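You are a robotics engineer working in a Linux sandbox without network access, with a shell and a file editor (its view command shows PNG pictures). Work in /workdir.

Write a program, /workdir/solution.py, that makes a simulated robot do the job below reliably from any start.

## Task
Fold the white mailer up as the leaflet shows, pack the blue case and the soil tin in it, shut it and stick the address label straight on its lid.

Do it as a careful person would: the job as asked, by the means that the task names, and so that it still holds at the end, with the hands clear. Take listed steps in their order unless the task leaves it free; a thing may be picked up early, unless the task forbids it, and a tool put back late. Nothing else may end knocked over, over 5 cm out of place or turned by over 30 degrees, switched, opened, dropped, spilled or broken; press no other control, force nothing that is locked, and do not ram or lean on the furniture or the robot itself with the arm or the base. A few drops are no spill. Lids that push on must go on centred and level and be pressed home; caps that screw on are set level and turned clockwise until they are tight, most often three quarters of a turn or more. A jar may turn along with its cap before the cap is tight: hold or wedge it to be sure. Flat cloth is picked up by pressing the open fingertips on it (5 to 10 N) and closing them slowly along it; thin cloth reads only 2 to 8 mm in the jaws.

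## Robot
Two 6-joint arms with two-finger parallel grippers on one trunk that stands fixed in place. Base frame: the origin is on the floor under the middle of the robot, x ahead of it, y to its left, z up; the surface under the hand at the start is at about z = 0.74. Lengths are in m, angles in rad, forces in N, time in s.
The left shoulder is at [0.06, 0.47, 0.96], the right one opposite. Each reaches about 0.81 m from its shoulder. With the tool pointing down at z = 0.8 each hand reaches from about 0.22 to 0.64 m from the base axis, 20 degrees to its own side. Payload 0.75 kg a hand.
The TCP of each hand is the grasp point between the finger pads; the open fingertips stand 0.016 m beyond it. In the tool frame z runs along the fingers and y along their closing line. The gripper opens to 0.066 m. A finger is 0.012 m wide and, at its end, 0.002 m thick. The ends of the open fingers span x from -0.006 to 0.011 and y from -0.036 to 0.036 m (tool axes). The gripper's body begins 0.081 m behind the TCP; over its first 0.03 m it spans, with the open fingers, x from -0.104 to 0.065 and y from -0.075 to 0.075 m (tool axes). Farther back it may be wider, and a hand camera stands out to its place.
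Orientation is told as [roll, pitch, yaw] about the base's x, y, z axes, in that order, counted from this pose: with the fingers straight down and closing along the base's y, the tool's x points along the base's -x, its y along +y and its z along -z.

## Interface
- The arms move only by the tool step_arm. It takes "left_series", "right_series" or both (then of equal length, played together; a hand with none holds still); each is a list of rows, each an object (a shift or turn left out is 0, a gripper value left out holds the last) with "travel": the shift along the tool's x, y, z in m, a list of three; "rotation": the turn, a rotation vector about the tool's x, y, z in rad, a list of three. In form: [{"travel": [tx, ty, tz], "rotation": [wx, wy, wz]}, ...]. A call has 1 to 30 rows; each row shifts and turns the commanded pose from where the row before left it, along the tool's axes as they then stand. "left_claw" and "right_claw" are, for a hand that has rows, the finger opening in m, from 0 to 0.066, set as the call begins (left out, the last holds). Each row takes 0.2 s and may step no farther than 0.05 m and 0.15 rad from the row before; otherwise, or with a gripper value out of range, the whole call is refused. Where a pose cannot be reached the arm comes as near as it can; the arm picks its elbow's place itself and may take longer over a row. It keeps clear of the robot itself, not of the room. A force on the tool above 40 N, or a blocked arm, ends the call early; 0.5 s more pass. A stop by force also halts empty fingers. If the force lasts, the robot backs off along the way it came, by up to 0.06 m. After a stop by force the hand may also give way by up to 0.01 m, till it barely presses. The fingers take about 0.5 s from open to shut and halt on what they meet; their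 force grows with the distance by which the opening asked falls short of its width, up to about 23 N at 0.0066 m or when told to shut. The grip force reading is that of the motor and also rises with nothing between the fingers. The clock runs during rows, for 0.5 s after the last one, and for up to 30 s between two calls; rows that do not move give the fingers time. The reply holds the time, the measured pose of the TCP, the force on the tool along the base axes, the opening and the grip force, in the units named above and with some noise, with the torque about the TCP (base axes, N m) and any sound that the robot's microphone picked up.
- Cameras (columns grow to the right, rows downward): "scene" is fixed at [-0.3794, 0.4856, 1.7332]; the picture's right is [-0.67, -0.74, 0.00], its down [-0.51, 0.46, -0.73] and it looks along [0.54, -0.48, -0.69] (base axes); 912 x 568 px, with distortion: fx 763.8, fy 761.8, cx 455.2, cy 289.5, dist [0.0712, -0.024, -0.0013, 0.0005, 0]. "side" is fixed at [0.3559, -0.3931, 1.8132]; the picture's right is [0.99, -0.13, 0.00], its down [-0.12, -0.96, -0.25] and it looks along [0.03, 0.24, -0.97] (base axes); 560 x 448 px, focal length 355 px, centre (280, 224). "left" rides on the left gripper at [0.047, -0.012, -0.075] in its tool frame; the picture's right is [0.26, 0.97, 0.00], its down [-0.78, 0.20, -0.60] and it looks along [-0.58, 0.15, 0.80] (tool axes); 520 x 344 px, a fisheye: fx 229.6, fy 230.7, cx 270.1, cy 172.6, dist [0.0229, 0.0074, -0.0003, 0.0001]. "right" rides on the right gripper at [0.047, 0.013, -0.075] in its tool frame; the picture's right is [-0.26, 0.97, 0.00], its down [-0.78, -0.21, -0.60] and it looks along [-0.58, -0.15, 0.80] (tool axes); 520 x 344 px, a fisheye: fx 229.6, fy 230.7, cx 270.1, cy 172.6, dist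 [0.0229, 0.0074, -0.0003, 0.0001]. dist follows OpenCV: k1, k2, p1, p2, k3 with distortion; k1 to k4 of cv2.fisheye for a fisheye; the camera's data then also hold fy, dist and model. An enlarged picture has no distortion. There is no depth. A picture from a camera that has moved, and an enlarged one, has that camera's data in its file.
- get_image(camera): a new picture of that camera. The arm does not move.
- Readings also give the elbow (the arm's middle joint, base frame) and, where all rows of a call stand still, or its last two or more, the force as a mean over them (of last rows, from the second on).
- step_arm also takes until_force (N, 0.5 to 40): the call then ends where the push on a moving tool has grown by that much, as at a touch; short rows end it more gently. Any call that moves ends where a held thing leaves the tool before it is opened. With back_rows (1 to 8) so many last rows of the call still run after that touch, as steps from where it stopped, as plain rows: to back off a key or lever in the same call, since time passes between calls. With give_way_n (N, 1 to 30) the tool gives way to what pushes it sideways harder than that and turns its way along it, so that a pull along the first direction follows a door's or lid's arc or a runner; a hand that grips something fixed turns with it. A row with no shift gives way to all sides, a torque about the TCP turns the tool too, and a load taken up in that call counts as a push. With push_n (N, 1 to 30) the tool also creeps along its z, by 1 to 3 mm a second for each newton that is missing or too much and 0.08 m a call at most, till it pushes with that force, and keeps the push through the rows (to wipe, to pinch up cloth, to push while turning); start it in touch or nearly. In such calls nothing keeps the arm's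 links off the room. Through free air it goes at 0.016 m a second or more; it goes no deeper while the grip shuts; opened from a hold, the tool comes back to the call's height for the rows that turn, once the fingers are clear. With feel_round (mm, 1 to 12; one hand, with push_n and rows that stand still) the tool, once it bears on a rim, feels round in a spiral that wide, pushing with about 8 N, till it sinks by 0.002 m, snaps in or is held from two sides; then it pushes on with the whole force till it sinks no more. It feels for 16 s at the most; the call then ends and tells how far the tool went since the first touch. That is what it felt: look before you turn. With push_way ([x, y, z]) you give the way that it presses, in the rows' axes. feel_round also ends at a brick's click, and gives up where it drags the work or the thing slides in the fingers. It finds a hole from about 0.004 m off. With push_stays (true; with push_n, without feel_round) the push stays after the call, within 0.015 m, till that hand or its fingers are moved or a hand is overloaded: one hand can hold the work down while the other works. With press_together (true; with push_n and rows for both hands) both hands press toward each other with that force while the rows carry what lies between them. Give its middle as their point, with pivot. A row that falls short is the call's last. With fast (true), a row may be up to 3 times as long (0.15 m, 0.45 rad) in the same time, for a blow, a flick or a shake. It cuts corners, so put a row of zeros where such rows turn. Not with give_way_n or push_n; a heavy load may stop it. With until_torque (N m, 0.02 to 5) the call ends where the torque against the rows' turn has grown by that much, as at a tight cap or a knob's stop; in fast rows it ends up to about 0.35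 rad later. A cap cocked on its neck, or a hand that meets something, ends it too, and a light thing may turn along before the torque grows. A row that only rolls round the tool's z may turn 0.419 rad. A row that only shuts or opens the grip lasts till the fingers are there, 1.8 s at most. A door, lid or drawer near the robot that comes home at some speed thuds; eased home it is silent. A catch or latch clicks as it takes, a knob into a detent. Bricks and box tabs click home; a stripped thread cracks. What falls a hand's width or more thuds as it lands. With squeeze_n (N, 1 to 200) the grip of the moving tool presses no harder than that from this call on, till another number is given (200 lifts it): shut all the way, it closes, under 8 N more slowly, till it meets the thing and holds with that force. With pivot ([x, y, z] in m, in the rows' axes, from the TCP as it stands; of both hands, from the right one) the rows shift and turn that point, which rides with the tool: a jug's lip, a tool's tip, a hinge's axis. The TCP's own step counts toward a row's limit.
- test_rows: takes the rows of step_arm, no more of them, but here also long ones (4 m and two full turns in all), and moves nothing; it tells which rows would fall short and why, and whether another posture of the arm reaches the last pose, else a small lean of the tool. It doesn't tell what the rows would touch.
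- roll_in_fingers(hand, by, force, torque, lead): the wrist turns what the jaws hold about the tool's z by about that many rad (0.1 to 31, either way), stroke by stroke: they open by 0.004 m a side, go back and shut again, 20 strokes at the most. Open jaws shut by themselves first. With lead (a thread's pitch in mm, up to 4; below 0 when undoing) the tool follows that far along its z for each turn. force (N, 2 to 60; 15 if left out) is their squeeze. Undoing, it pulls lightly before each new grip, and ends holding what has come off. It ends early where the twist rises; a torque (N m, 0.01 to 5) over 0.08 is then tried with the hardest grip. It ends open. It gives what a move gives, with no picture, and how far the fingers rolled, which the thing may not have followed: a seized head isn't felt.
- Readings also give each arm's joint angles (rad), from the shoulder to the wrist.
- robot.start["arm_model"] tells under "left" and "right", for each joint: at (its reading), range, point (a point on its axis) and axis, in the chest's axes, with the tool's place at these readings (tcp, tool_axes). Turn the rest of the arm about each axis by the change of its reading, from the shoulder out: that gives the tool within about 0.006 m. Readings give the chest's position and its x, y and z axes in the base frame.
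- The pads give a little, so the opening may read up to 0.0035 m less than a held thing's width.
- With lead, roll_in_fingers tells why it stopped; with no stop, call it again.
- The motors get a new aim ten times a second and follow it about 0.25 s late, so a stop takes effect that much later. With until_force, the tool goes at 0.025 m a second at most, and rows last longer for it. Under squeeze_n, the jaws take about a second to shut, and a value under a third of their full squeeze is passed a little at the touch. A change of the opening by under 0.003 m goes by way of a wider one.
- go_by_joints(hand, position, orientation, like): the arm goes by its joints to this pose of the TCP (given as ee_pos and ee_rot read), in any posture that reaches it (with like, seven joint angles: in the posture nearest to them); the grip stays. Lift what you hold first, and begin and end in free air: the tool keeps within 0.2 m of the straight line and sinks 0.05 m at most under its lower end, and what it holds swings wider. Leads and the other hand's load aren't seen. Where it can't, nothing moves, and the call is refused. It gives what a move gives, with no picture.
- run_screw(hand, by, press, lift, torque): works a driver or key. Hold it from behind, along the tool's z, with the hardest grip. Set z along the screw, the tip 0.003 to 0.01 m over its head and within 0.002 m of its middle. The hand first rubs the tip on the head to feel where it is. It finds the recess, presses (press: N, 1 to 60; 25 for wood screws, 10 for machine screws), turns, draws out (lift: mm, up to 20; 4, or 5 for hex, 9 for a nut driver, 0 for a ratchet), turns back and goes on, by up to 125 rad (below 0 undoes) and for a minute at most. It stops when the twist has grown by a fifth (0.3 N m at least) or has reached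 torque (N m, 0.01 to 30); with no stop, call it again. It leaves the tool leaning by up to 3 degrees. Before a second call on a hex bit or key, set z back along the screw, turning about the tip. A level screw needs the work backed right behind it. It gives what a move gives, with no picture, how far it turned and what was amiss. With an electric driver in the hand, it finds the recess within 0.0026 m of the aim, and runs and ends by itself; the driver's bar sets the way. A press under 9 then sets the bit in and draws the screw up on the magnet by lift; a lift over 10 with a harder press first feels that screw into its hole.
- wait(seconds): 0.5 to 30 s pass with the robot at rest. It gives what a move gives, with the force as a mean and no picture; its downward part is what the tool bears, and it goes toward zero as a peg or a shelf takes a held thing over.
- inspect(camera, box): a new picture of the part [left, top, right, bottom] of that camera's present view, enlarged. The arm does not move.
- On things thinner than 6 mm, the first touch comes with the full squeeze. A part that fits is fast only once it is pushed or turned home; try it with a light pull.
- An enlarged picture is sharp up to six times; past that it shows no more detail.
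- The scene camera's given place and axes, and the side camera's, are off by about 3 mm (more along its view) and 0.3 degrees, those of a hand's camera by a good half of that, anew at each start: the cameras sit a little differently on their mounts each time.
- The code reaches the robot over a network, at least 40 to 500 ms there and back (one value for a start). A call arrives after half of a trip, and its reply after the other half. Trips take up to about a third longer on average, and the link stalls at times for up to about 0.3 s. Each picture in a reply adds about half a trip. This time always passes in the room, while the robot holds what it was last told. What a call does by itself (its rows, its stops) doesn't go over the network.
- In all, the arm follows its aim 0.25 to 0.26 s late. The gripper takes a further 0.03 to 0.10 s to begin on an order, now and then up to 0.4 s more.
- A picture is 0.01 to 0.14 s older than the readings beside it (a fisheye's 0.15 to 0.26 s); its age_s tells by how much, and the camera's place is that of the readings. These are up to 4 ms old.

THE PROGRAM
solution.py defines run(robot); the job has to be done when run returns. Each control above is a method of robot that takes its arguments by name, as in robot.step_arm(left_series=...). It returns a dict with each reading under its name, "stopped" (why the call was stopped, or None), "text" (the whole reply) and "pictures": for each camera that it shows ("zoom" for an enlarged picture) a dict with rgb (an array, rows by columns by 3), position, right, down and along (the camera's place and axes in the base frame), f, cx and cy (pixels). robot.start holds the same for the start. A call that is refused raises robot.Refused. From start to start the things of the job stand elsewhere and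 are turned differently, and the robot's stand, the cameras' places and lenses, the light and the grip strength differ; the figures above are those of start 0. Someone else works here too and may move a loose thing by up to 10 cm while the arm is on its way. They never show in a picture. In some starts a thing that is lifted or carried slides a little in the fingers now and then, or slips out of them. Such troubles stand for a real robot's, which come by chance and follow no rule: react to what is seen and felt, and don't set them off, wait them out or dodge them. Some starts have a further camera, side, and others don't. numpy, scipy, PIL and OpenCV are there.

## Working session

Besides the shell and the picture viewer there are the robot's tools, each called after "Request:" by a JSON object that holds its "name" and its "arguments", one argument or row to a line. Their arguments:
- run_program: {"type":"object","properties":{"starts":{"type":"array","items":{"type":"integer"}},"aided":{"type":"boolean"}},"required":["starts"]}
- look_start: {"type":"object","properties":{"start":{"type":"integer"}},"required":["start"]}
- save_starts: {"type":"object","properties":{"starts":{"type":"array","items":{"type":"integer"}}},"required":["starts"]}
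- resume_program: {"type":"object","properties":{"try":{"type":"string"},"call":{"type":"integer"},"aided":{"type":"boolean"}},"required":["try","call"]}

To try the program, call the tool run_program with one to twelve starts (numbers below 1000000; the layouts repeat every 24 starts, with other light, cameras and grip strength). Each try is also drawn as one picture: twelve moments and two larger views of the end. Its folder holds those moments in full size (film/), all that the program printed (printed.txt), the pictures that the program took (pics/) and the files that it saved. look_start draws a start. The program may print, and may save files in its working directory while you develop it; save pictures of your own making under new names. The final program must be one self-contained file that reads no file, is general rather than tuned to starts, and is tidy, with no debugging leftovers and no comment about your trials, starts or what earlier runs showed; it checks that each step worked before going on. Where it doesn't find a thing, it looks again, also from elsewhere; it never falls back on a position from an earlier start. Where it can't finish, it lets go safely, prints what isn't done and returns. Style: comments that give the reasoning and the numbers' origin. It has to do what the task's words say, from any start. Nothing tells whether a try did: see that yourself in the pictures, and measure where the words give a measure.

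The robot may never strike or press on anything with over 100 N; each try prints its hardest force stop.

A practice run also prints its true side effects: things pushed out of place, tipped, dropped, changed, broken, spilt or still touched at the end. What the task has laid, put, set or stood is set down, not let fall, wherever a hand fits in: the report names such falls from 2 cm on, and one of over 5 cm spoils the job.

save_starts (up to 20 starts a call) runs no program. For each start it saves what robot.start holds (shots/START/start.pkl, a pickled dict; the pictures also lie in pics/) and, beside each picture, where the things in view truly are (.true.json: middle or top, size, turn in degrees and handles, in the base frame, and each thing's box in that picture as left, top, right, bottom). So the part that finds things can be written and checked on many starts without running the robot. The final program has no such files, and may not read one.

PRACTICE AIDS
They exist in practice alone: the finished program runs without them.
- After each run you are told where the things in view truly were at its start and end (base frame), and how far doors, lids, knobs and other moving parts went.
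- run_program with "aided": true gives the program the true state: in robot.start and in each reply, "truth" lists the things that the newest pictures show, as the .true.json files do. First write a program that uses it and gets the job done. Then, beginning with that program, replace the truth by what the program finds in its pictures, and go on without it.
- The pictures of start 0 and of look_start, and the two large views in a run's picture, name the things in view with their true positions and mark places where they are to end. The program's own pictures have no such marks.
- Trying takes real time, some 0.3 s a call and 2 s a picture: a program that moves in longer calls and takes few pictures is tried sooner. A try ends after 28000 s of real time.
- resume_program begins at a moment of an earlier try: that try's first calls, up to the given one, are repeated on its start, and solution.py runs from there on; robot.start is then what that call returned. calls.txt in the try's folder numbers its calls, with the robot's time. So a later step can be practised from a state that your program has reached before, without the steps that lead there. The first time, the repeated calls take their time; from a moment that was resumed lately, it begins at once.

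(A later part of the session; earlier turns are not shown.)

```bash
cd /workdir; ls; wc -l src/*; ls dev; nproc
```

```text
dev
pics
runs
shots
snap.png
solution.py
src
start0
   140 src/p1_geometry.py
   143 src/p2_arm.py
   194 src/p3_shapes.py
   266 src/p4_vision.py
   274 src/p5_motion.py
   332 src/p6_folding.py
   307 src/p7_closing.py
   216 src/p8_planning.py
   170 src/p9_job.py
  2042 total
B.py
C.py
D.py
L.py
__pycache__
arm.py
bot.py
build.py
ed.py
env.py
fit0.py
fold.py
geo.py
hook.py
kin0.py
klog.txt
lib0.py
lim.py
look_test.py
mock.py
opt.py
p.py
plan_test.py
run1.py
seq.py
st.sh
tr.sh
util.py
x1.py
2
```

```bash
cd /workdir; cat src/p1*.py src/p2*.py
```

```text
"""Fold the white mailer, pack the blue case and the soil tin, shut it and stick the label on.

Card springs back to about 0.55 of the angle it was folded to, so each flap is first prised off
the table and folded well past its place. The rolled side walls then lock the tray, the things go
in, the lid is creased and steered shut, and the label is laid on and wiped down. The cameras
measure the mailer before and after each step, and a step that did not take is done again.

Lengths are in mm, angles in degrees (joints in rad), forces in N. The room frame is the base
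frame with z counted from the table top. The mailer's frame lies in the middle of its floor, with
X along its length and Y toward its lid. A side is +1 for right and -1 for left, both for the
hands and for the mailer's two ends.
"""
import copy
import itertools
import re
from collections import Counter, namedtuple
from contextlib import suppress
from functools import partial

import cv2
import numpy as np
from scipy.ndimage import distance_transform_edt, map_coordinates, minimum_filter
from scipy.spatial import cKDTree
from scipy.spatial.transform import Rotation

X, Y, Z = np.eye(3)
ZERO = np.zeros(3)
TABLE = 740.0 * Z       # the table top in the base frame, from the task
SIDES = (1, -1)


class Setback(Exception):
    """A step went wrong in a way that another try may mend."""


class Stuck(Exception):
    """The job cannot go on."""


# ---------------------------------------------------------------------------------------------
# Geometry
# ---------------------------------------------------------------------------------------------

def unit(v):
    return v / np.linalg.norm(v, axis=-1, keepdims=True)


def wrap(angle, period=360):
    return (angle + period / 2) % period - period / 2


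def turn(axis, angle):
    """Rotation matrices about a unit axis, for one angle or an array of them."""
    a = np.radians(angle)[..., None, None]
    K = np.array([[0, -axis[2], axis[1]], [axis[2], 0, -axis[0]], [-axis[1], axis[0], 0]])
    return np.eye(3) + np.sin(a) * K + (1 - np.cos(a)) * (K @ K)


def rotvec(R):
    return Rotation.from_matrix(R).as_rotvec()


def rotation(w):
    return Rotation.from_rotvec(w).as_matrix()


def polar(u, v, angle):
    """The direction that lies `angle` from u toward v."""
    return u * np.cos(np.radians(angle)) + v * np.sin(np.radians(angle))


def sweep(first, last, step):
    """Even values after `first` up to `last`, no more than `step` apart."""
    return np.linspace(first, last, max(1, int(np.ceil(abs(last - first) / step))) + 1)[1:]


def grid(*axes):
    return np.stack(np.meshgrid(*axes, indexing="ij"), -1).reshape(-1, len(axes))


class Pose:
    """A place with axes, or an array of them. Calling it maps points out of its frame."""

    def __init__(self, p=ZERO, R=np.eye(3)):
        self.p, self.R = np.asarray(p, float), np.asarray(R, float)

    def __call__(self, points):
        points = np.asarray(points, float)
        return points @ np.swapaxes(self.R, -1, -2) + (self.p[..., None, :] if points.ndim > 1 else self.p)

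    def __matmul__(self, other):
        return Pose(self.p + (self.R @ other.p[..., None])[..., 0], self.R @ other.R)

    def __add__(self, shift):
        return Pose(self.p + shift, self.R)

    def __getitem__(self, index):
        return Pose(self.p[index], self.R[index])

    def inverse(self):
        return Pose(R=np.swapaxes(self.R, -1, -2)) @ Pose(-self.p)

    def back(self, distance):
        """Drawn back along its own z, which for a hand is along the fingers."""
        return self + -distance * self.R[..., 2]

    def line(self, other, step, swing):
        """Poses on the straight way to `other`, at most `step` mm and `swing` degrees apart."""
        shift, w = other.p - self.p, rotvec(self.R.T @ other.R)
        parts = sweep(0, 1, 1 / max(np.linalg.norm(shift) / step, np.degrees(np.linalg.norm(w)) / swing, 1))
        return [Pose(self.p + u * shift, self.R @ rotation(u * w)) for u in parts]


def stack(poses):
    return Pose([a.p for a in poses], [a.R for a in poses])


def flat(x, y, yaw):
    """Frames that lie on the table."""
    return Pose(np.stack([x, y, np.zeros_like(x)], -1), turn(Z, yaw))


def about(point, axis, angle):
    R = turn(axis, angle)
    return Pose(point - R @ point, R)


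def twist(point, axis):
    """Velocity at the origin and spin of a unit turn about an axis through a point."""
    return np.concatenate([np.cross(point, axis), axis], -1)


def tool(fingers, closing, bulk):
    """Tool axes from the fingers' direction, their closing line and the side of the bulky mount."""
    z = unit(np.asarray(fingers, float))
    y = unit(closing - z * (z @ closing))
    x = np.cross(y, z)
    return np.c_[x, y, z] if x @ bulk < 0 else np.c_[-x, -y, z]


# ---------------------------------------------------------------------------------------------
# Arms. A hand's pose has the tool's axes and lies in the middle between the fingertips.
# ---------------------------------------------------------------------------------------------

TIP = np.array([2.5, 0.0, 16.0])        # that middle, from the TCP (the task's finger figures)
DOWN = np.diag([-1.0, 1.0, -1.0])       # tool axes at roll = pitch = yaw = 0
# Links, from arm_model. With all joints at zero the arm points straight up.
UPPER_ARM, FOREARM, WRIST = np.array([59.5, 0.0, 300.0]), 300.0, 199.8
JOINT_AXES = (Z, Y, Y, Z, Y, Z)
# The ranges of arm_model, less room for the reading errors, a stretched elbow and a straight wrist.
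JOINT_LOW = np.radians([-168, -98, 22, -168, 10, -169])
JOINT_HIGH = np.radians([168, 66, 172, 168, 121, 169])
STIFFNESS = 1e3 * np.array([80, 200, 190, 20, 100, 50])     # N mm per rad, from the sag under load


def block(x, y, z):
    """Points on the faces of a box, about 10 mm apart."""
    points = grid(*[np.linspace(a, b, 2 + int((b - a) / 11)) for a, b in (x, y, z)])
    return points[((points == points.min(0)) | (points == points.max(0))).any(1)]


# The gripper behind its fingers, measured in the pictures: rail, plate, camera, mount and motor.
GRIPPER = np.vstack([block((-20, 25), (-76, 76), (-99, -73)), block((-35, 32), (-50, 50), (-104, -97)),
                     block((45, 66), (-22, 22), (-94, -71)), block((-110, -35), (-26, 26), (-137, -94)),
                     block((-35, 20), (-22, 22), (-215, -99))]) - TIP
BULK = np.r_[grid([-110], [-26, 26], [-137, -115, -94]), grid([-20, 25], [-76, 76], [-73]), [(66, 0, -71)]] - TIP
# One finger of the shut gripper: a wedge that grows from 12 x 2 mm to 57 x 26 mm.
FINGER = np.array([(x * min(6 + 0.34 * d, 28.5), y, -d) for d in range(0, 90, 6) for x in (-1, -0.5, 0, 0.5, 1)
                   for y in (0.08 * d, min(2 + 0.47 * d, 26))])


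def gripper_points(gap):
    return np.vstack([(FINGER + gap / 2 * Y) * (1, s, 1) for s in SIDES] + [GRIPPER])


def fingertip(place, R, toward, gap):
    """The pose that puts the lowest corner of one fingertip, that toward a direction, at a place."""
    corner = (-6 * np.clip(R[2, 0] / 0.1, -1, 1), np.sign(R[:, 1] @ toward) * (gap / 2 + 1), 0)
    return Pose(place - R @ corner, R)


Move = namedtuple("Move", "hand poses claw push contact")


class Hand:
    """One arm: its kinematics, the errors of its readings and what it was last told."""

    def __init__(self, start, side):
        self.side, self.name = side, "right" if side > 0 else "left"
        shoulder = np.add(start["arm_model"][self.name]["point"][1], start["chest position"])
        self.shoulder = 1e3 * shoulder - TABLE
        self.offset = np.zeros(6)       # true joints less read ones; the hand's camera finds them
        # Friction and weight keep each joint short of its aim. That lag is learnt on the way, as
        # weights of the terms of lag_terms(), beginning with what is usual for these arms.
        self.lag = 1e-3 * np.array([[0, 5, 0], [0, 11, 16], [0, 10, 9], [0, 3, 25], [0, 3, 14], [0, 5, 0]], float)
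        self.lag_doubt = np.array([np.diag([2e-3, 3e-3, 8e-3]) ** 2] * 6)
        self.read(start)
        self.rest()
        self.claw = self.gap

    def to(self, *poses, claw=None, push=None, contact=ZERO):
        """A move through poses; if given, with a new opening, and a new force at a point of the hand."""
        return Move(self, poses, claw, None if push is None else tuple(push), tuple(contact))

    def read(self, reply):
        tcp = Pose(1e3 * np.array(reply[self.name + "_ee_pos"]) - TABLE,
                   Rotation.from_euler("xyz", reply[self.name + "_ee_rot"]).as_matrix() @ DOWN)
        self.told = tcp @ Pose(TIP)
        self.q = self.joints(self.told)         # steadier than the joint readings
        self.gap = 1e3 * reply[self.name + "_finger_gap"]
        self.posture = reply[self.name + "_joint angles"]

    def rest(self):
        """At the start and after a stop the robot aims at about where the hand is."""
        self.aim, self.goal, self.aim_known = self.told, self.pose(), False
        self.way, self.push = np.zeros(6), ZERO

    def pose(self):
        return self.chain(self.q + self.offset)[0]

    def chain(self, q):
        """The hand's pose and the joints' twists, for one set of joints or an array of them."""
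        frame, twists = Pose(self.shoulder), []
        links = (ZERO, UPPER_ARM, FOREARM * Z, ZERO, ZERO, WRIST * Z + TIP)
        for axis, angle, link in zip(JOINT_AXES, np.moveaxis(np.degrees(q), -1, 0), links):
            frame = frame @ Pose(R=turn(axis, angle))
            twists.append(twist(frame.p, frame.R @ axis))
            frame = frame @ Pose(link)
        return frame, np.stack(twists, -2)

    def joints(self, pose):
        """Joints for poses, with the elbow up and the wrist bent down."""
        w = pose(-TIP - WRIST * Z) - self.shoulder
        upper, crook = np.linalg.norm(UPPER_ARM), np.arctan2(UPPER_ARM[0], UPPER_ARM[2])
        d = np.clip(np.linalg.norm(w, axis=-1), 10, upper + FOREARM - 1e-3)
        heading, pitch = np.arctan2(w[..., 1], w[..., 0]), np.arctan2(np.hypot(w[..., 0], w[..., 1]), w[..., 2])
        lift = pitch - np.arccos((upper ** 2 + d * d - FOREARM ** 2) / (2 * upper * d)) - crook
        slope = pitch + np.arccos((FOREARM ** 2 + d * d - upper ** 2) / (2 * FOREARM * d))
        M = turn(Y, -np.degrees(slope)) @ turn(Z, -np.degrees(heading)) @ pose.R
        return np.stack([heading, lift, slope - lift, np.arctan2(M[..., 1, 2], M[..., 0, 2]),
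                         np.arccos(np.clip(M[..., 2, 2], -1, 1)), np.arctan2(M[..., 2, 1], -M[..., 2, 0])], -1)

    def leeway(self, pose):
        """Degrees to the nearest joint limit, or like room to the robot's plate; below zero is out of reach."""
        q = self.joints(pose)
        # The robot keeps off its plate by the pose that it reads. test_rows puts that limit at
        # x = 168 and z = 100; 10 mm are added.
        corners = self.chain(q - self.offset)[0](BULK)
        room = np.maximum(corners[..., 0] - 178, corners[..., 2] - 110).min(-1)
        return np.minimum(np.degrees(np.minimum(q - JOINT_LOW, JOINT_HIGH - q).min(-1)), room / 2)

    def torques(self, q, point, force):
        """What the joints bear for a force at a point of the hand, in N mm."""
        pose, twists = self.chain(q)
        return twists @ np.r_[force, np.cross(pose(point), force)]

    def lag_terms(self, q):
        """For each joint: a constant, the way it last moved, and the lever of the hand's weight."""
        return np.c_[np.ones(6), self.way, self.torques(q, -110 * Z, Z) / 400]

    def aims(self, path, pushes, contact):
        """What to command so that the soft joints follow a path and press with given forces."""
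        at, aims = self.q + self.offset, []
        self.run = np.zeros(6)          # how far each joint has gone one way
        for q, push in zip(path, pushes):
            moves = np.abs(q - at) > 7e-4
            way = np.where(moves, np.sign(q - at), self.way)
            self.run = np.where(way == self.way, self.run, 0) + moves * np.abs(q - at)
            self.way, at = way, np.where(moves, q, at)
            lead = (self.lag * self.lag_terms(q)).sum(1) + self.torques(q, contact, push) / STIFFNESS
            aims.append(self.chain(q - self.offset + lead)[0])
        return aims

    def learn(self):
        """Kalman update of the lag after a move through free air."""
        lags, terms = self.joints(self.aim) - self.q, self.lag_terms(self.q + self.offset)
        for j in np.flatnonzero((self.run > 3e-3) & self.aim_known):
            P = self.lag_doubt[j] + np.diag([7e-4, 3e-4, 0]) ** 2
            gain = P @ terms[j] / (terms[j] @ P @ terms[j] + 1.5e-3 ** 2)
            self.lag[j] += gain * (lags[j] - terms[j] @ self.lag[j])
            self.lag_doubt[j] = P - np.outer(gain, terms[j] @ P)
```

```bash
cd /workdir; cat src/p3*.py src/p4*.py
```

```text
# ---------------------------------------------------------------------------------------------
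# Models of the things, measured in enlarged pictures
# ---------------------------------------------------------------------------------------------

CARD = 3.0      # the card's thickness; the creases lie half way through it
Panel = namedtuple("Panel", "parent hinge axis outline")


def mirrored(half):
    return half + [(-x, y) for x, y in reversed(half)]


def mailer_panels():
    """The flat blank. A crease's angle counts from flat, and grows as its panel folds inward."""
    panels = {
        "floor": Panel(None, None, None, mirrored([(93, -59), (93, 59)])),
        "front": Panel("floor", (0, -59), -X, mirrored([(0, -108), (11, -117.3), (90, -117.3), (90, -59)])),
        "back": Panel("floor", (0, 59), X, mirrored([(90, 59), (90, 117)])),
        "lid": Panel("back", (0, 117), X, mirrored([(82.5, 117), (82.5, 231.5)])),
        "tuck": Panel("lid", (0, 231.5), X, mirrored([(78.5, 231.5), (78.5, 262.5), (76.8, 271), (72, 278),
                                                     (65, 282.8), (56.5, 284.5)])),
    }
    ear = [(90, 62), (146.3, 66), (146.3, 99.3), (121, 113.5), (90, 115.3)]
    inner = [(158, 57), (216, 53.8), (216, 43), (219.5, 41), (219.5, 21), (216, 19)]
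    for s in SIDES:
        for name, parent, x, outline in (
                ("front ear", "front", 90, [(x, -y) for x, y in ear]),
                ("back ear", "back", 90, ear),
                ("wing", "lid", 82.5, [(82.5, 120), (92, 122), (99, 126), (107, 132), (114, 140), (121, 149),
                                       (132.5, 168.5), (132.5, 208.5), (82.5, 225.5)]),
                ("outer", "floor", 93, [(93, -60.8), (151, -60.8), (151, 60.8), (93, 60.8)]),
                ("rim", ("outer", s), 151, [(151, -58), (158, -57), (158, 57), (151, 58)]),
                ("inner", ("rim", s), 158, inner + [(x, -y) for x, y in reversed(inner)])):
            panels[name, s] = Panel(parent, (s * x, 0), -s * Y, [(s * x, y) for x, y in outline])
    return panels


def side_wall(s, outer, rim, inner):
    return {("outer", s): outer, ("rim", s): rim, ("inner", s): inner}


def rolled_wall(s):
    """With its tabs in their slots, the inner wall hangs straight down."""
    return side_wall(s, 90, 80, 100)


class Shape:
    """Flat panels joined by creases. Its state holds its place, its turn and each crease's angle."""

    def __init__(self, panels, thickness=0.0, **state):
        self.panels, self.thickness = panels, thickness
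        self.names = list(panels)
        self.state = dict.fromkeys(["x", "y", "z", "roll", "pitch", "yaw"] + self.names[1:], 0.0)
        self.state.update(state)
        creases = {name: (np.array([*p.hinge, 0]), p.axis) for name, p in panels.items() if p.parent}
        rim, face, self.hulls = [], [], []
        for i, (name, panel) in enumerate(panels.items()):
            corners = np.c_[panel.outline, np.zeros(len(panel.outline))]
            if np.cross(corners, np.roll(corners, -1, 0))[:, 2].sum() < 0:
                corners = corners[::-1]
            joints = [creases[n] for n in creases if name in (n, panels[n].parent)]
            for a, b in zip(corners, np.roll(corners, -1, 0)):
                cut = not any(np.abs(np.cross([a - c, b - c], axis)).max() < 0.1 for c, axis in joints)
                count = int(round(np.linalg.norm(b - a) / 7))
                rim += [(i, cut, *(a + (b - a) * (k + 0.5) / count), *np.cross(unit(b - a), Z)) for k in range(count)]
            hull = cv2.convexHull(corners[:, :2].astype(np.float32))[:, 0]
            normals = unit((np.roll(hull, -1, 0) - hull)[:, ::-1] * (1, -1))
            self.hulls.append((normals.T, (normals * hull).sum(1)))
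            inside = grid(*[np.arange(a + 3, b, 6) for a, b in zip(hull.min(0), hull.max(0))])
            face += [(i, x, y, 0) for x, y in inside[self.covers(i, inside, -2)]]
        self.rim, self.face = np.array(rim), np.array(face)

    def __getitem__(self, key):
        return self.state[key]

    def but(self, changes):
        """A copy with other values in its state."""
        other = copy.copy(self)
        other.state = {**self.state, **changes}
        return other

    def frame(self):
        return flat(self["x"], self["y"], self["yaw"])

    def covers(self, index, points, margin=0.0):
        normals, distances = self.hulls[index]
        return (points[:, :2] @ normals < distances + margin).all(1)

    def folds(self):
        """Each panel's frame within the shape's own."""
        frames = {None: Pose()}
        for name, panel in self.panels.items():
            hinge = about(np.array([*panel.hinge, self.thickness / 2]), panel.axis, self[name]) if panel.parent else Pose()
            frames[name] = frames[panel.parent] @ hinge
        return frames

    def frames(self):
        """The panels' frames in the room."""
        body = self.frame() @ Pose(self["z"] * Z, turn(X, self["roll"]) @ turn(Y, self["pitch"]))
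        folds = self.folds()
        return body @ stack([folds[name] for name in self.names])

    def points(self):
        """Points all over the panels, in the room."""
        both = np.vstack([self.face, self.rim[:, [0, 2, 3, 4]]])
        return (self.frames()[both[:, 0].astype(int)] @ Pose(both[:, 1:] + self.thickness / 2 * Z)).p

    def carried_by(self, crease):
        """Which panels move with a crease."""
        moved = {crease}
        for name, panel in self.panels.items():
            if panel.parent in moved:
                moved.add(name)
        return np.array([name in moved for name in self.names])

    def twists(self, key, frames):
        """How each panel moves per mm or degree of one value of the state."""
        moved = np.ones(len(self.names))
        if key in ("x", "y", "z"):
            return np.outer(moved, np.eye(6)["xyz".index(key)])
        if key in self.panels:
            frame, panel = frames[self.names.index(key)], self.panels[key]
            point, axis, moved = frame((*panel.hinge, self.thickness / 2)), frame.R @ panel.axis, self.carried_by(key)
        else:
            point, axis = frames.p[0], frames.R[0][:, ("roll", "pitch", "yaw").index(key)]
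        return np.outer(moved, np.radians(twist(point, axis)))

    def hits(self, frames, eye, points):
        """For each panel, how far behind each point the line of sight meets it (inf for never)."""
        depth = np.full((len(self.names), len(points)), np.inf)
        distance = np.linalg.norm(points - eye, axis=1)
        inward = frames.inverse()
        for i, (origin, local) in enumerate(zip(inward(eye), inward(points))):
            t = (self.thickness / 2 - origin[2]) / (local[:, 2] - origin[2] + 1e-9)
            met = (t > 0) & self.covers(i, origin + t[:, None] * (local - origin), 1.0)
            depth[i, met] = ((t - 1) * distance)[met]
        return depth

    def edges(self, frames, eye, panels=None):
        """Points of the outline that should show from `eye`.

        Returns their panels, their places, the outward direction square to the line of sight,
        and whether they stand against the background rather than against more card.
        """
        rim = self.rim if panels is None else self.rim[panels[self.rim[:, 0].astype(int)]]
        index, cut = rim[:, 0].astype(int), rim[:, 1] > 0
        at = frames[index] @ Pose(rim[:, 2:5] + self.thickness / 2 * Z)
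        outward, normal, sight = (at.R @ rim[:, 5:, None])[..., 0], at.R[..., 2], unit(at.p - eye)
        facing = -(normal * sight).sum(1)
        across = unit(np.cross(np.cross(normal, outward), sight))
        across *= np.sign((across * outward).sum(1))[:, None]
        # A cut edge shows where the near face ends, a crease where its rounded back does; both
        # look 0.7 mm smaller than they are.
        points = at.p + self.thickness / 2 * np.where(cut[:, None], np.sign(facing)[:, None] * normal, across)
        points -= 0.7 * outward
        inside, beyond = np.split(self.hits(frames, eye, np.r_[points - 2 * across, points + 4 * across]), 2, axis=1)
        inside[index, np.arange(len(index))] = beyond[index, np.arange(len(index))] = np.inf
        free = np.isinf(beyond.min(0))
        brown = cut & ((outward * sight).sum(1) < -0.35) & (beyond.min(0) > -2)
        shows = (inside.min(0) > -1) & (np.abs(facing) > 0.2) & (free | brown)
        return index[shows], points[shows], across[shows], free[shows]


def rectangle(width, length, sign=1):
    """Points round a rectangle, with the direction in which it grows brighter (sign 1: inward)."""
    sides = [(u * half + v * t, -sign * u) for u, v, half, span in ((X, Y, width / 2, length / 2), (Y, X, length / 2, width / 2))
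             for t in np.arange(2 - span, span - 1)]
    return np.array(sides + [(-p, -n) for p, n in sides])[..., :2]


class Thing:
    """A loose thing, known by the outline of its top in one colour layer of the pictures."""

    def __init__(self, name, size, layer, outline, base):
        self.name, self.size, self.layer, self.outline = name, np.array(size), layer, outline
        self.frame = Pose(base * Z)         # under its middle
        self.round = layer == "grey"
        self.grip, self.placed = None, False

    def points(self):
        return self.frame(block(*[(-half, half) for half in self.size[:2] / 2], (0, self.size[2])))


BOARD, FEEDER = 8.0, 75.0       # heights of the board under the case and the tin, and of the label feeder


def loose_things():
    """The case has a blue frame round a white sticker; the grey tin shows only by its circle."""
    circle = np.array([(22 * polar(X, Y, a), polar(X, Y, a)) for a in range(0, 360, 3)])[..., :2]
    return (Thing("blue case", (100, 34, 18), "blue", np.r_[rectangle(100, 34), rectangle(87, 24, -1)], BOARD),
            Thing("soil tin", (44, 44, 18), "grey", circle, BOARD),
            Thing("address label", (70, 85, 0), "red", rectangle(70, 85), FEEDER))


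# ---------------------------------------------------------------------------------------------
# Vision: the models' outlines are fitted to the edges in the pictures
# ---------------------------------------------------------------------------------------------

# Spreads (mm along, and rad about, a camera's axes). The mounts' are those that the task gives.
FIXED_MOUNT = np.r_[3, 3, 6, np.radians([0.3, 0.3, 0.3])]
HAND_MOUNT = np.r_[1.7, 1.7, 2.5, np.radians([0.2, 0.2, 0.2])]
FIXED_SHAKE = np.r_[1.0, 1.0, 1.0, np.radians([0.01, 0.01, 0.05])]      # left over in one picture
HAND_SHAKE = np.r_[0.5, 0.5, 0.5, np.radians([0.15, 0.15, 0.15])]
JOINT_SPREAD = np.radians([1.5, 1.5, 1.5, 3, 3, 3])


class Camera:
    def __init__(self, hand=None):
        self.hand = hand
        self.error = np.zeros(6)        # of its mount


class View:
    """One picture, with its lens and its place."""

    def __init__(self, picture, camera):
        self.camera, self.shake = camera, np.zeros(6)
        self.lens = {key: picture.get(key) for key in ("f", "fy", "cx", "cy", "dist", "model")}
        self.told = Pose(1e3 * np.array(picture["position"]) - TABLE,
                         np.c_[picture["right"], picture["down"], picture["along"]])
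        if camera.hand:
            self.q, self.told = camera.hand.q, camera.hand.told.inverse() @ self.told
        self.rgb = np.asarray(picture["rgb"])
        r, g, b = np.moveaxis(cv2.GaussianBlur(self.rgb.astype(np.float32), (0, 0), 0.7), -1, 0)
        # Shade changes a colour's level but hardly its ratios. The table's green stands about 0.3
        # above the mean of red and blue, card about 0; r + b - g sets the two furthest apart.
        self.green = np.clip(((g - (r + b) / 2) / ((r + g + b) / 3 + 10) - 0.06) / 0.08, 0, 1) * (g > r)
        self.white = r + b - g
        self.layers = {"blue": 2 * (b - r) / (b + r + 40), "red": np.log(r + 30), "grey": 3 * np.log(r + g + b + 90)}
        # The arms are the only dark grey things near the card.
        self.dark = (self.white < 0.36 * np.percentile(self.white[::4, ::4], 99)) & (self.green < 0.5)
        if self.lens["model"] == "fisheye":     # its picture fades to black at 1.1 rad from the middle
            rows, columns = np.indices(r.shape)
            rim = np.hypot(columns - self.lens["cx"], rows - self.lens["cy"]) > 1.14 * self.lens["f"]
            self.dark[rim], self.green[rim] = True, 0
        self.card = (~self.dark - 2.5 * self.green).astype(np.float32)      # for or against card lying there

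    def pose(self):
        hand, error = self.camera.hand, self.camera.error + self.shake
        mount = self.told @ Pose(error[:3], rotation(error[3:]))
        return hand.chain(self.q + hand.offset)[0] @ mount if hand else mount

    def pixels(self, points):
        x, y, z = np.moveaxis(self.pose().inverse()(points), -1, 0)
        lens = self.lens
        if lens["model"] == "fisheye":
            r = np.hypot(x, y) + 1e-9
            angle = np.arctan2(r, z)
            scale = angle * np.polyval(np.r_[lens["dist"][::-1], 1], angle ** 2) / r
            u, v = x * scale, y * scale
        else:
            u, v = x / np.maximum(z, 1), y / np.maximum(z, 1)
            if lens["dist"] is not None:
                k1, k2, p1, p2, k3 = lens["dist"]
                r2 = np.minimum(u * u + v * v, 1)
                scale = np.polyval([k3, k2, k1, 1], r2)
                u, v = (u * scale + 2 * p1 * u * v + p2 * (r2 + 2 * u * u),
                        v * scale + 2 * p2 * u * v + p1 * (r2 + 2 * v * v))
        return np.stack([lens["f"] * u + lens["cx"], (lens["fy"] or lens["f"]) * v + lens["cy"]], -1)

    def sample(self, points, *layers):
        """Each layer's values at points of the room; nan outside the picture."""
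        where = np.moveaxis(self.pixels(points)[..., ::-1], -1, 0)
        return [map_coordinates(layer, where, np.float32, order=1, cval=np.nan) for layer in layers]


Match = namedtuple("Match", "panel points across offset found open")


def card_edges(view, points, across, reach):
    """Looks for the end of something white within `reach` of each point, along `across`.

    Returns the offsets of the edges, which were found, and which points the robot doesn't hide.
    """
    pixel = np.median(np.linalg.norm(points - view.pose().p, axis=1)) / view.lens["f"]
    step = np.clip(0.6 * pixel, 0.5, 2)
    n, far = int(np.ceil(reach / step)), int(np.ceil(4.5 / step)) + 2
    offsets = np.arange(-n - far, n + far + 1) * step
    white, green, dark = view.sample(points[:, None] + offsets[:, None] * across[:, None],
                                     view.white, view.green, view.dark)

    def shifted(layer, k):
        return layer[:, far + k:far + k + 2 * n + 1]

    inner, drop = shifted(white, -2), shifted(white, -2) - shifted(white, 2)
    robot = dark > 0.5
    good = (drop > 0.17 * inner + 4) & (shifted(green, -3) < 0.5) & ~shifted(robot, -3) & ~shifted(robot, far)
    offsets = offsets[far:-far]
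    best = np.where(good, drop / (1 + 0.5 * (offsets / reach) ** 2), 0).argmax(1)
    found = good[np.arange(len(best)), best]
    hidden = shifted(robot, -far)[:, n] | shifted(robot, far)[:, n] | np.isnan(drop[:, n])
    return offsets[best], found, found | ~hidden


def match(view, shape, frames, reach, panels=None):
    index, points, across, _ = shape.edges(frames, view.pose().p, panels)
    if len(index) == 0:
        return Match(index, points, across, np.zeros(0), index > 0, index > 0)
    return Match(index, points, across, *card_edges(view, points, across, reach))


def fit(views, shape, spreads, reaches=(10, 6, 3, 3), prior=None, calibrate=False):
    """Moves the values named in `spreads` until the shape's outline lies on the edges.

    This is robust Gauss-Newton with each value tied to its prior by its spread. To calibrate, the
    cameras' mounts and the arms' joint offsets move as well. Returns the spreads that remain.
    """
    keys, prior = list(spreads), prior or dict(shape.state)
    values = np.array([shape[key] - prior[key] for key in keys], float)
    unknowns = [(values, [spreads[key] for key in keys])]
    unknowns += [(view.shake, HAND_SHAKE if view.camera.hand else FIXED_SHAKE) for view in views]
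    for camera in dict.fromkeys(view.camera for view in views if calibrate):
        unknowns.append((camera.error, HAND_MOUNT if camera.hand else FIXED_MOUNT))
        if camera.hand:
            unknowns.append((camera.hand.offset, JOINT_SPREAD))
    ends = np.cumsum([len(vector) for vector, _ in unknowns])
    columns = {id(vector): slice(end - len(vector), end) for (vector, _), end in zip(unknowns, ends)}
    tie = np.concatenate([spread for _, spread in unknowns]) ** -2.0
    for reach in reaches:
        frames, rows, offsets = shape.frames(), [], []
        twists = np.array([shape.twists(key, frames) for key in keys])
        for view in views:
            m = match(view, shape, frames, reach)
            lever = np.c_[m.across, np.cross(m.points, m.across)][m.found]
            J, eye, hand = np.zeros((len(lever), len(tie))), view.pose(), view.camera.hand
            J[:, :len(keys)] = np.einsum("kni,ni->nk", twists[:, m.panel[m.found]], lever)
            J[:, columns[id(view.shake)]] = -lever @ np.r_[np.c_[eye.R.T, np.zeros((3, 3))], twist(eye.p, eye.R.T)].T
            if calibrate:
                J[:, columns[id(view.camera.error)]] = J[:, columns[id(view.shake)]]
                if hand:
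                    J[:, columns[id(hand.offset)]] = -lever @ hand.chain(view.q + hand.offset)[1].T
            rows.append(J)
            offsets.append(m.offset[m.found])
        J, offsets = np.vstack(rows), np.concatenate(offsets)
        now, change = np.concatenate([vector for vector, _ in unknowns]), np.zeros(len(tie))
        for scale in reach * np.array([1, 0.6, 0.4, 0.3]):
            # Neighbouring points share their errors, so each counts as good to 1.5 mm only.
            weight = 1 / (1 + ((offsets - J @ change) / scale) ** 2) ** 2 / 1.5 ** 2
            H = J.T @ (J * weight[:, None]) + np.diag(tie)
            change = np.linalg.solve(H, J.T @ (weight * offsets) - tie * now)
        for vector, _ in unknowns:
            vector += change[columns[id(vector)]]
        shape.state.update({key: prior[key] + value for key, value in zip(keys, values)})
    return dict(zip(keys, np.sqrt(np.diag(np.linalg.inv(H)))))


def agreement(views, shape, panels=None, reach=2.5):
    """How many points of the outline lie on edges, and how many are open to view."""
    frames = shape.frames()
    matches = [match(view, shape, frames, reach, panels) for view in views]
    return (sum((m.found / (1 + (m.offset / reach) ** 2)).sum() for m in matches),
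            sum(m.open.sum() for m in matches))


def merit(views, shape, panels=None, reach=2.5):
    """Rates a shape by its outline, and by how well its silhouette covers card and spares the table.

    The silhouette still counts where an edge is in shade or behind an arm. 60 square mm of it
    weigh as much as one point of the outline.
    """
    found, shown = agreement(views, shape, panels, reach)
    frames, index, area = shape.frames(), shape.rim[:, 0].astype(int), 0
    outline = (frames[index] @ Pose(shape.rim[:, 2:5])).p
    for view in views:
        mask, pixels = np.zeros(view.card.shape, np.uint8), np.rint(view.pixels(outline)).astype(np.int32)
        for polygon in np.split(pixels, np.flatnonzero(np.diff(index)) + 1):
            cv2.fillPoly(mask, [polygon], 1)
        pixel = np.linalg.norm(frames.p[0] - view.pose().p) / view.lens["f"]
        area += cv2.mean(view.card, mask)[0] * cv2.countNonZero(mask) * pixel ** 2
    return found - 0.5 * shown + area / 60


def search(views, shape, xs, ys, yaws):
    """Copies of the shape, best first, put where it would hide the table and have green round it."""
    places = grid(shape["x"] + xs, shape["y"] + ys, shape["yaw"] + yaws)
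    moves, scores = flat(*places.T) @ shape.frame().inverse(), np.zeros(len(places))
    frames, step = shape.frames(), xs[1] - xs[0]
    for view in views:
        _, points, across, free = shape.edges(frames, view.pose().p)
        if free.sum() < 10:
            continue
        keep = np.flatnonzero(free)[::1 + free.sum() // 70]
        blur = 0.4 * step * view.lens["f"] / np.linalg.norm(frames.p[0] - view.pose().p)
        for sign, layer in ((1, view.green), (-1, view.card)):
            probes = (points + sign * 0.7 * step * across)[keep]
            scores += np.nan_to_num(view.sample(moves(probes), cv2.GaussianBlur(layer, (0, 0), blur))[0]).mean(1)
    while scores.max() > -np.inf:
        best = places[scores.argmax()]
        yield shape.but(dict(zip(("x", "y", "yaw"), best)))
        scores[(np.abs(places - best) < 2.5 * np.array([step, step, yaws[1] - yaws[0]])).all(1)] = -np.inf


def scan(views, shape, crease):
    """Tries a crease at all its angles. To win, another angle must be clearly better than the present one."""
    options = [{crease: angle} for angle in range(-10, 131, 5)]
    if crease[0] == "outer":
        # A side wall is locked, or else each of its two upper creases has been bent or has not.
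        options = [rolled_wall(crease[1]), side_wall(crease[1], 0, 0, 10)]
        options += [side_wall(crease[1], angle, rim, inner) for angle in range(15, 80, 10) for rim in (0, 40) for inner in (15, 60)]
    panels = shape.carried_by(crease)
    scores = [merit(views, shape.but(option), panels, 4) - min(abs(option[crease] - shape[crease]) / 3, 5) for option in options]
    shape.state.update(options[np.argmax(scores)])


def measure(views, shape, creases=(), span=0, swing=0):
    """The shape with its place and some creases fitted; a place is sought within `span` mm and `swing` degrees."""
    guesses = [shape.but({})]
    if span:
        shifts = np.arange(-span, span + 1, min(span / 4, 20))
        guesses += itertools.islice(search(views, shape, shifts, shifts, np.arange(-swing, swing + 1, min(swing / 4, 10))),
                                    3 if span < 100 else 8)
    for guess in guesses:
        for view in views:
            view.shake[:] = 0
        fit(views, guess, dict(x=20, y=20, yaw=7), (25, 15, 8, 4) if span > 100 else (12, 7, 4))
    guesses = sorted(guesses, key=lambda guess: -merit(views, guess))[:2]
    # A crease far from what is expected would drag the place along, so the old place gets its chance too.
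    for guess in guesses + [shape.but({})] * bool(span and creases):
        for crease in creases:
            scan(views, guess, crease)
        fit(views, guess, {**dict(x=15, y=15, yaw=5), **dict.fromkeys(creases, 5)}, (7, 4, 3))
        guesses.append(guess)
    return max(guesses, key=lambda guess: merit(views, guess))


def spot(views, thing, centre, span, base):
    """Where the thing's top shows best within `span` of a centre, if it stands at height `base`.

    Each picture is laid onto the plane of that top. The score is the mean agreement, up to 1,
    between the directions of the slopes there and those of the outline, in the pictures that see
    it best. A round thing may be lighter or darker than what lies behind, so its directions count
    with doubled angles. Returns the score and the thing's frame.
    """
    cell, half = 1.5, 38
    axis = cell * np.arange(-int(span / cell) - half, int(span / cell) + half + 1)
    plane = grid(centre[0] + axis, centre[1] + axis, [base + thing.size[2]]).reshape(len(axis), len(axis), 3)
    power, fields = 1 + thing.round, []
    for view in views:
        pixel = np.linalg.norm(view.pose().p - plane[len(axis) // 2, len(axis) // 2]) / view.lens["f"]
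        layer = cv2.GaussianBlur(view.layers[thing.layer], (0, 0), max(0.5 * cell / pixel, 0.3))
        slope = np.nan_to_num(np.tensordot([1, 1j], np.gradient(view.sample(plane, layer)[0]), 1))
        field = (slope / (np.abs(slope) + 0.03)) ** power
        fields.append(np.stack([field.real, field.imag], -1).astype(np.float32))

    def template(yaw):
        points, normals = (thing.outline @ [1, 1j] * np.exp(1j * np.radians(yaw))).T
        drawn = np.zeros((2 * half + 1, 2 * half + 1), complex)
        np.add.at(drawn, tuple(np.rint(np.array([points.real, points.imag]) / cell + half).astype(int)), normals ** power)
        return cv2.GaussianBlur(np.stack([drawn.real, drawn.imag], -1).astype(np.float32), (0, 0), 0.6) / len(points)

    total, best = sum(fields), (-np.inf,)
    for yaw in [0] if thing.round else range(0, 180, 2):
        _, score, _, (j, i) = cv2.minMaxLoc(cv2.matchTemplate(total, template(yaw), cv2.TM_CCORR))
        best = max(best, (score, i, j, yaw))
    _, i, j, yaw = best
    scores = [(field[i:i + 2 * half + 1, j:j + 2 * half + 1] * template(yaw)).sum() for field in fields]
    # Of the two turns that look alike, that with y away from the robot suits the label on its feeder.
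    return np.mean(sorted(scores)[-2:]), Pose((*plane[i + half, j + half, :2], base), turn(Z, yaw - 180))
```

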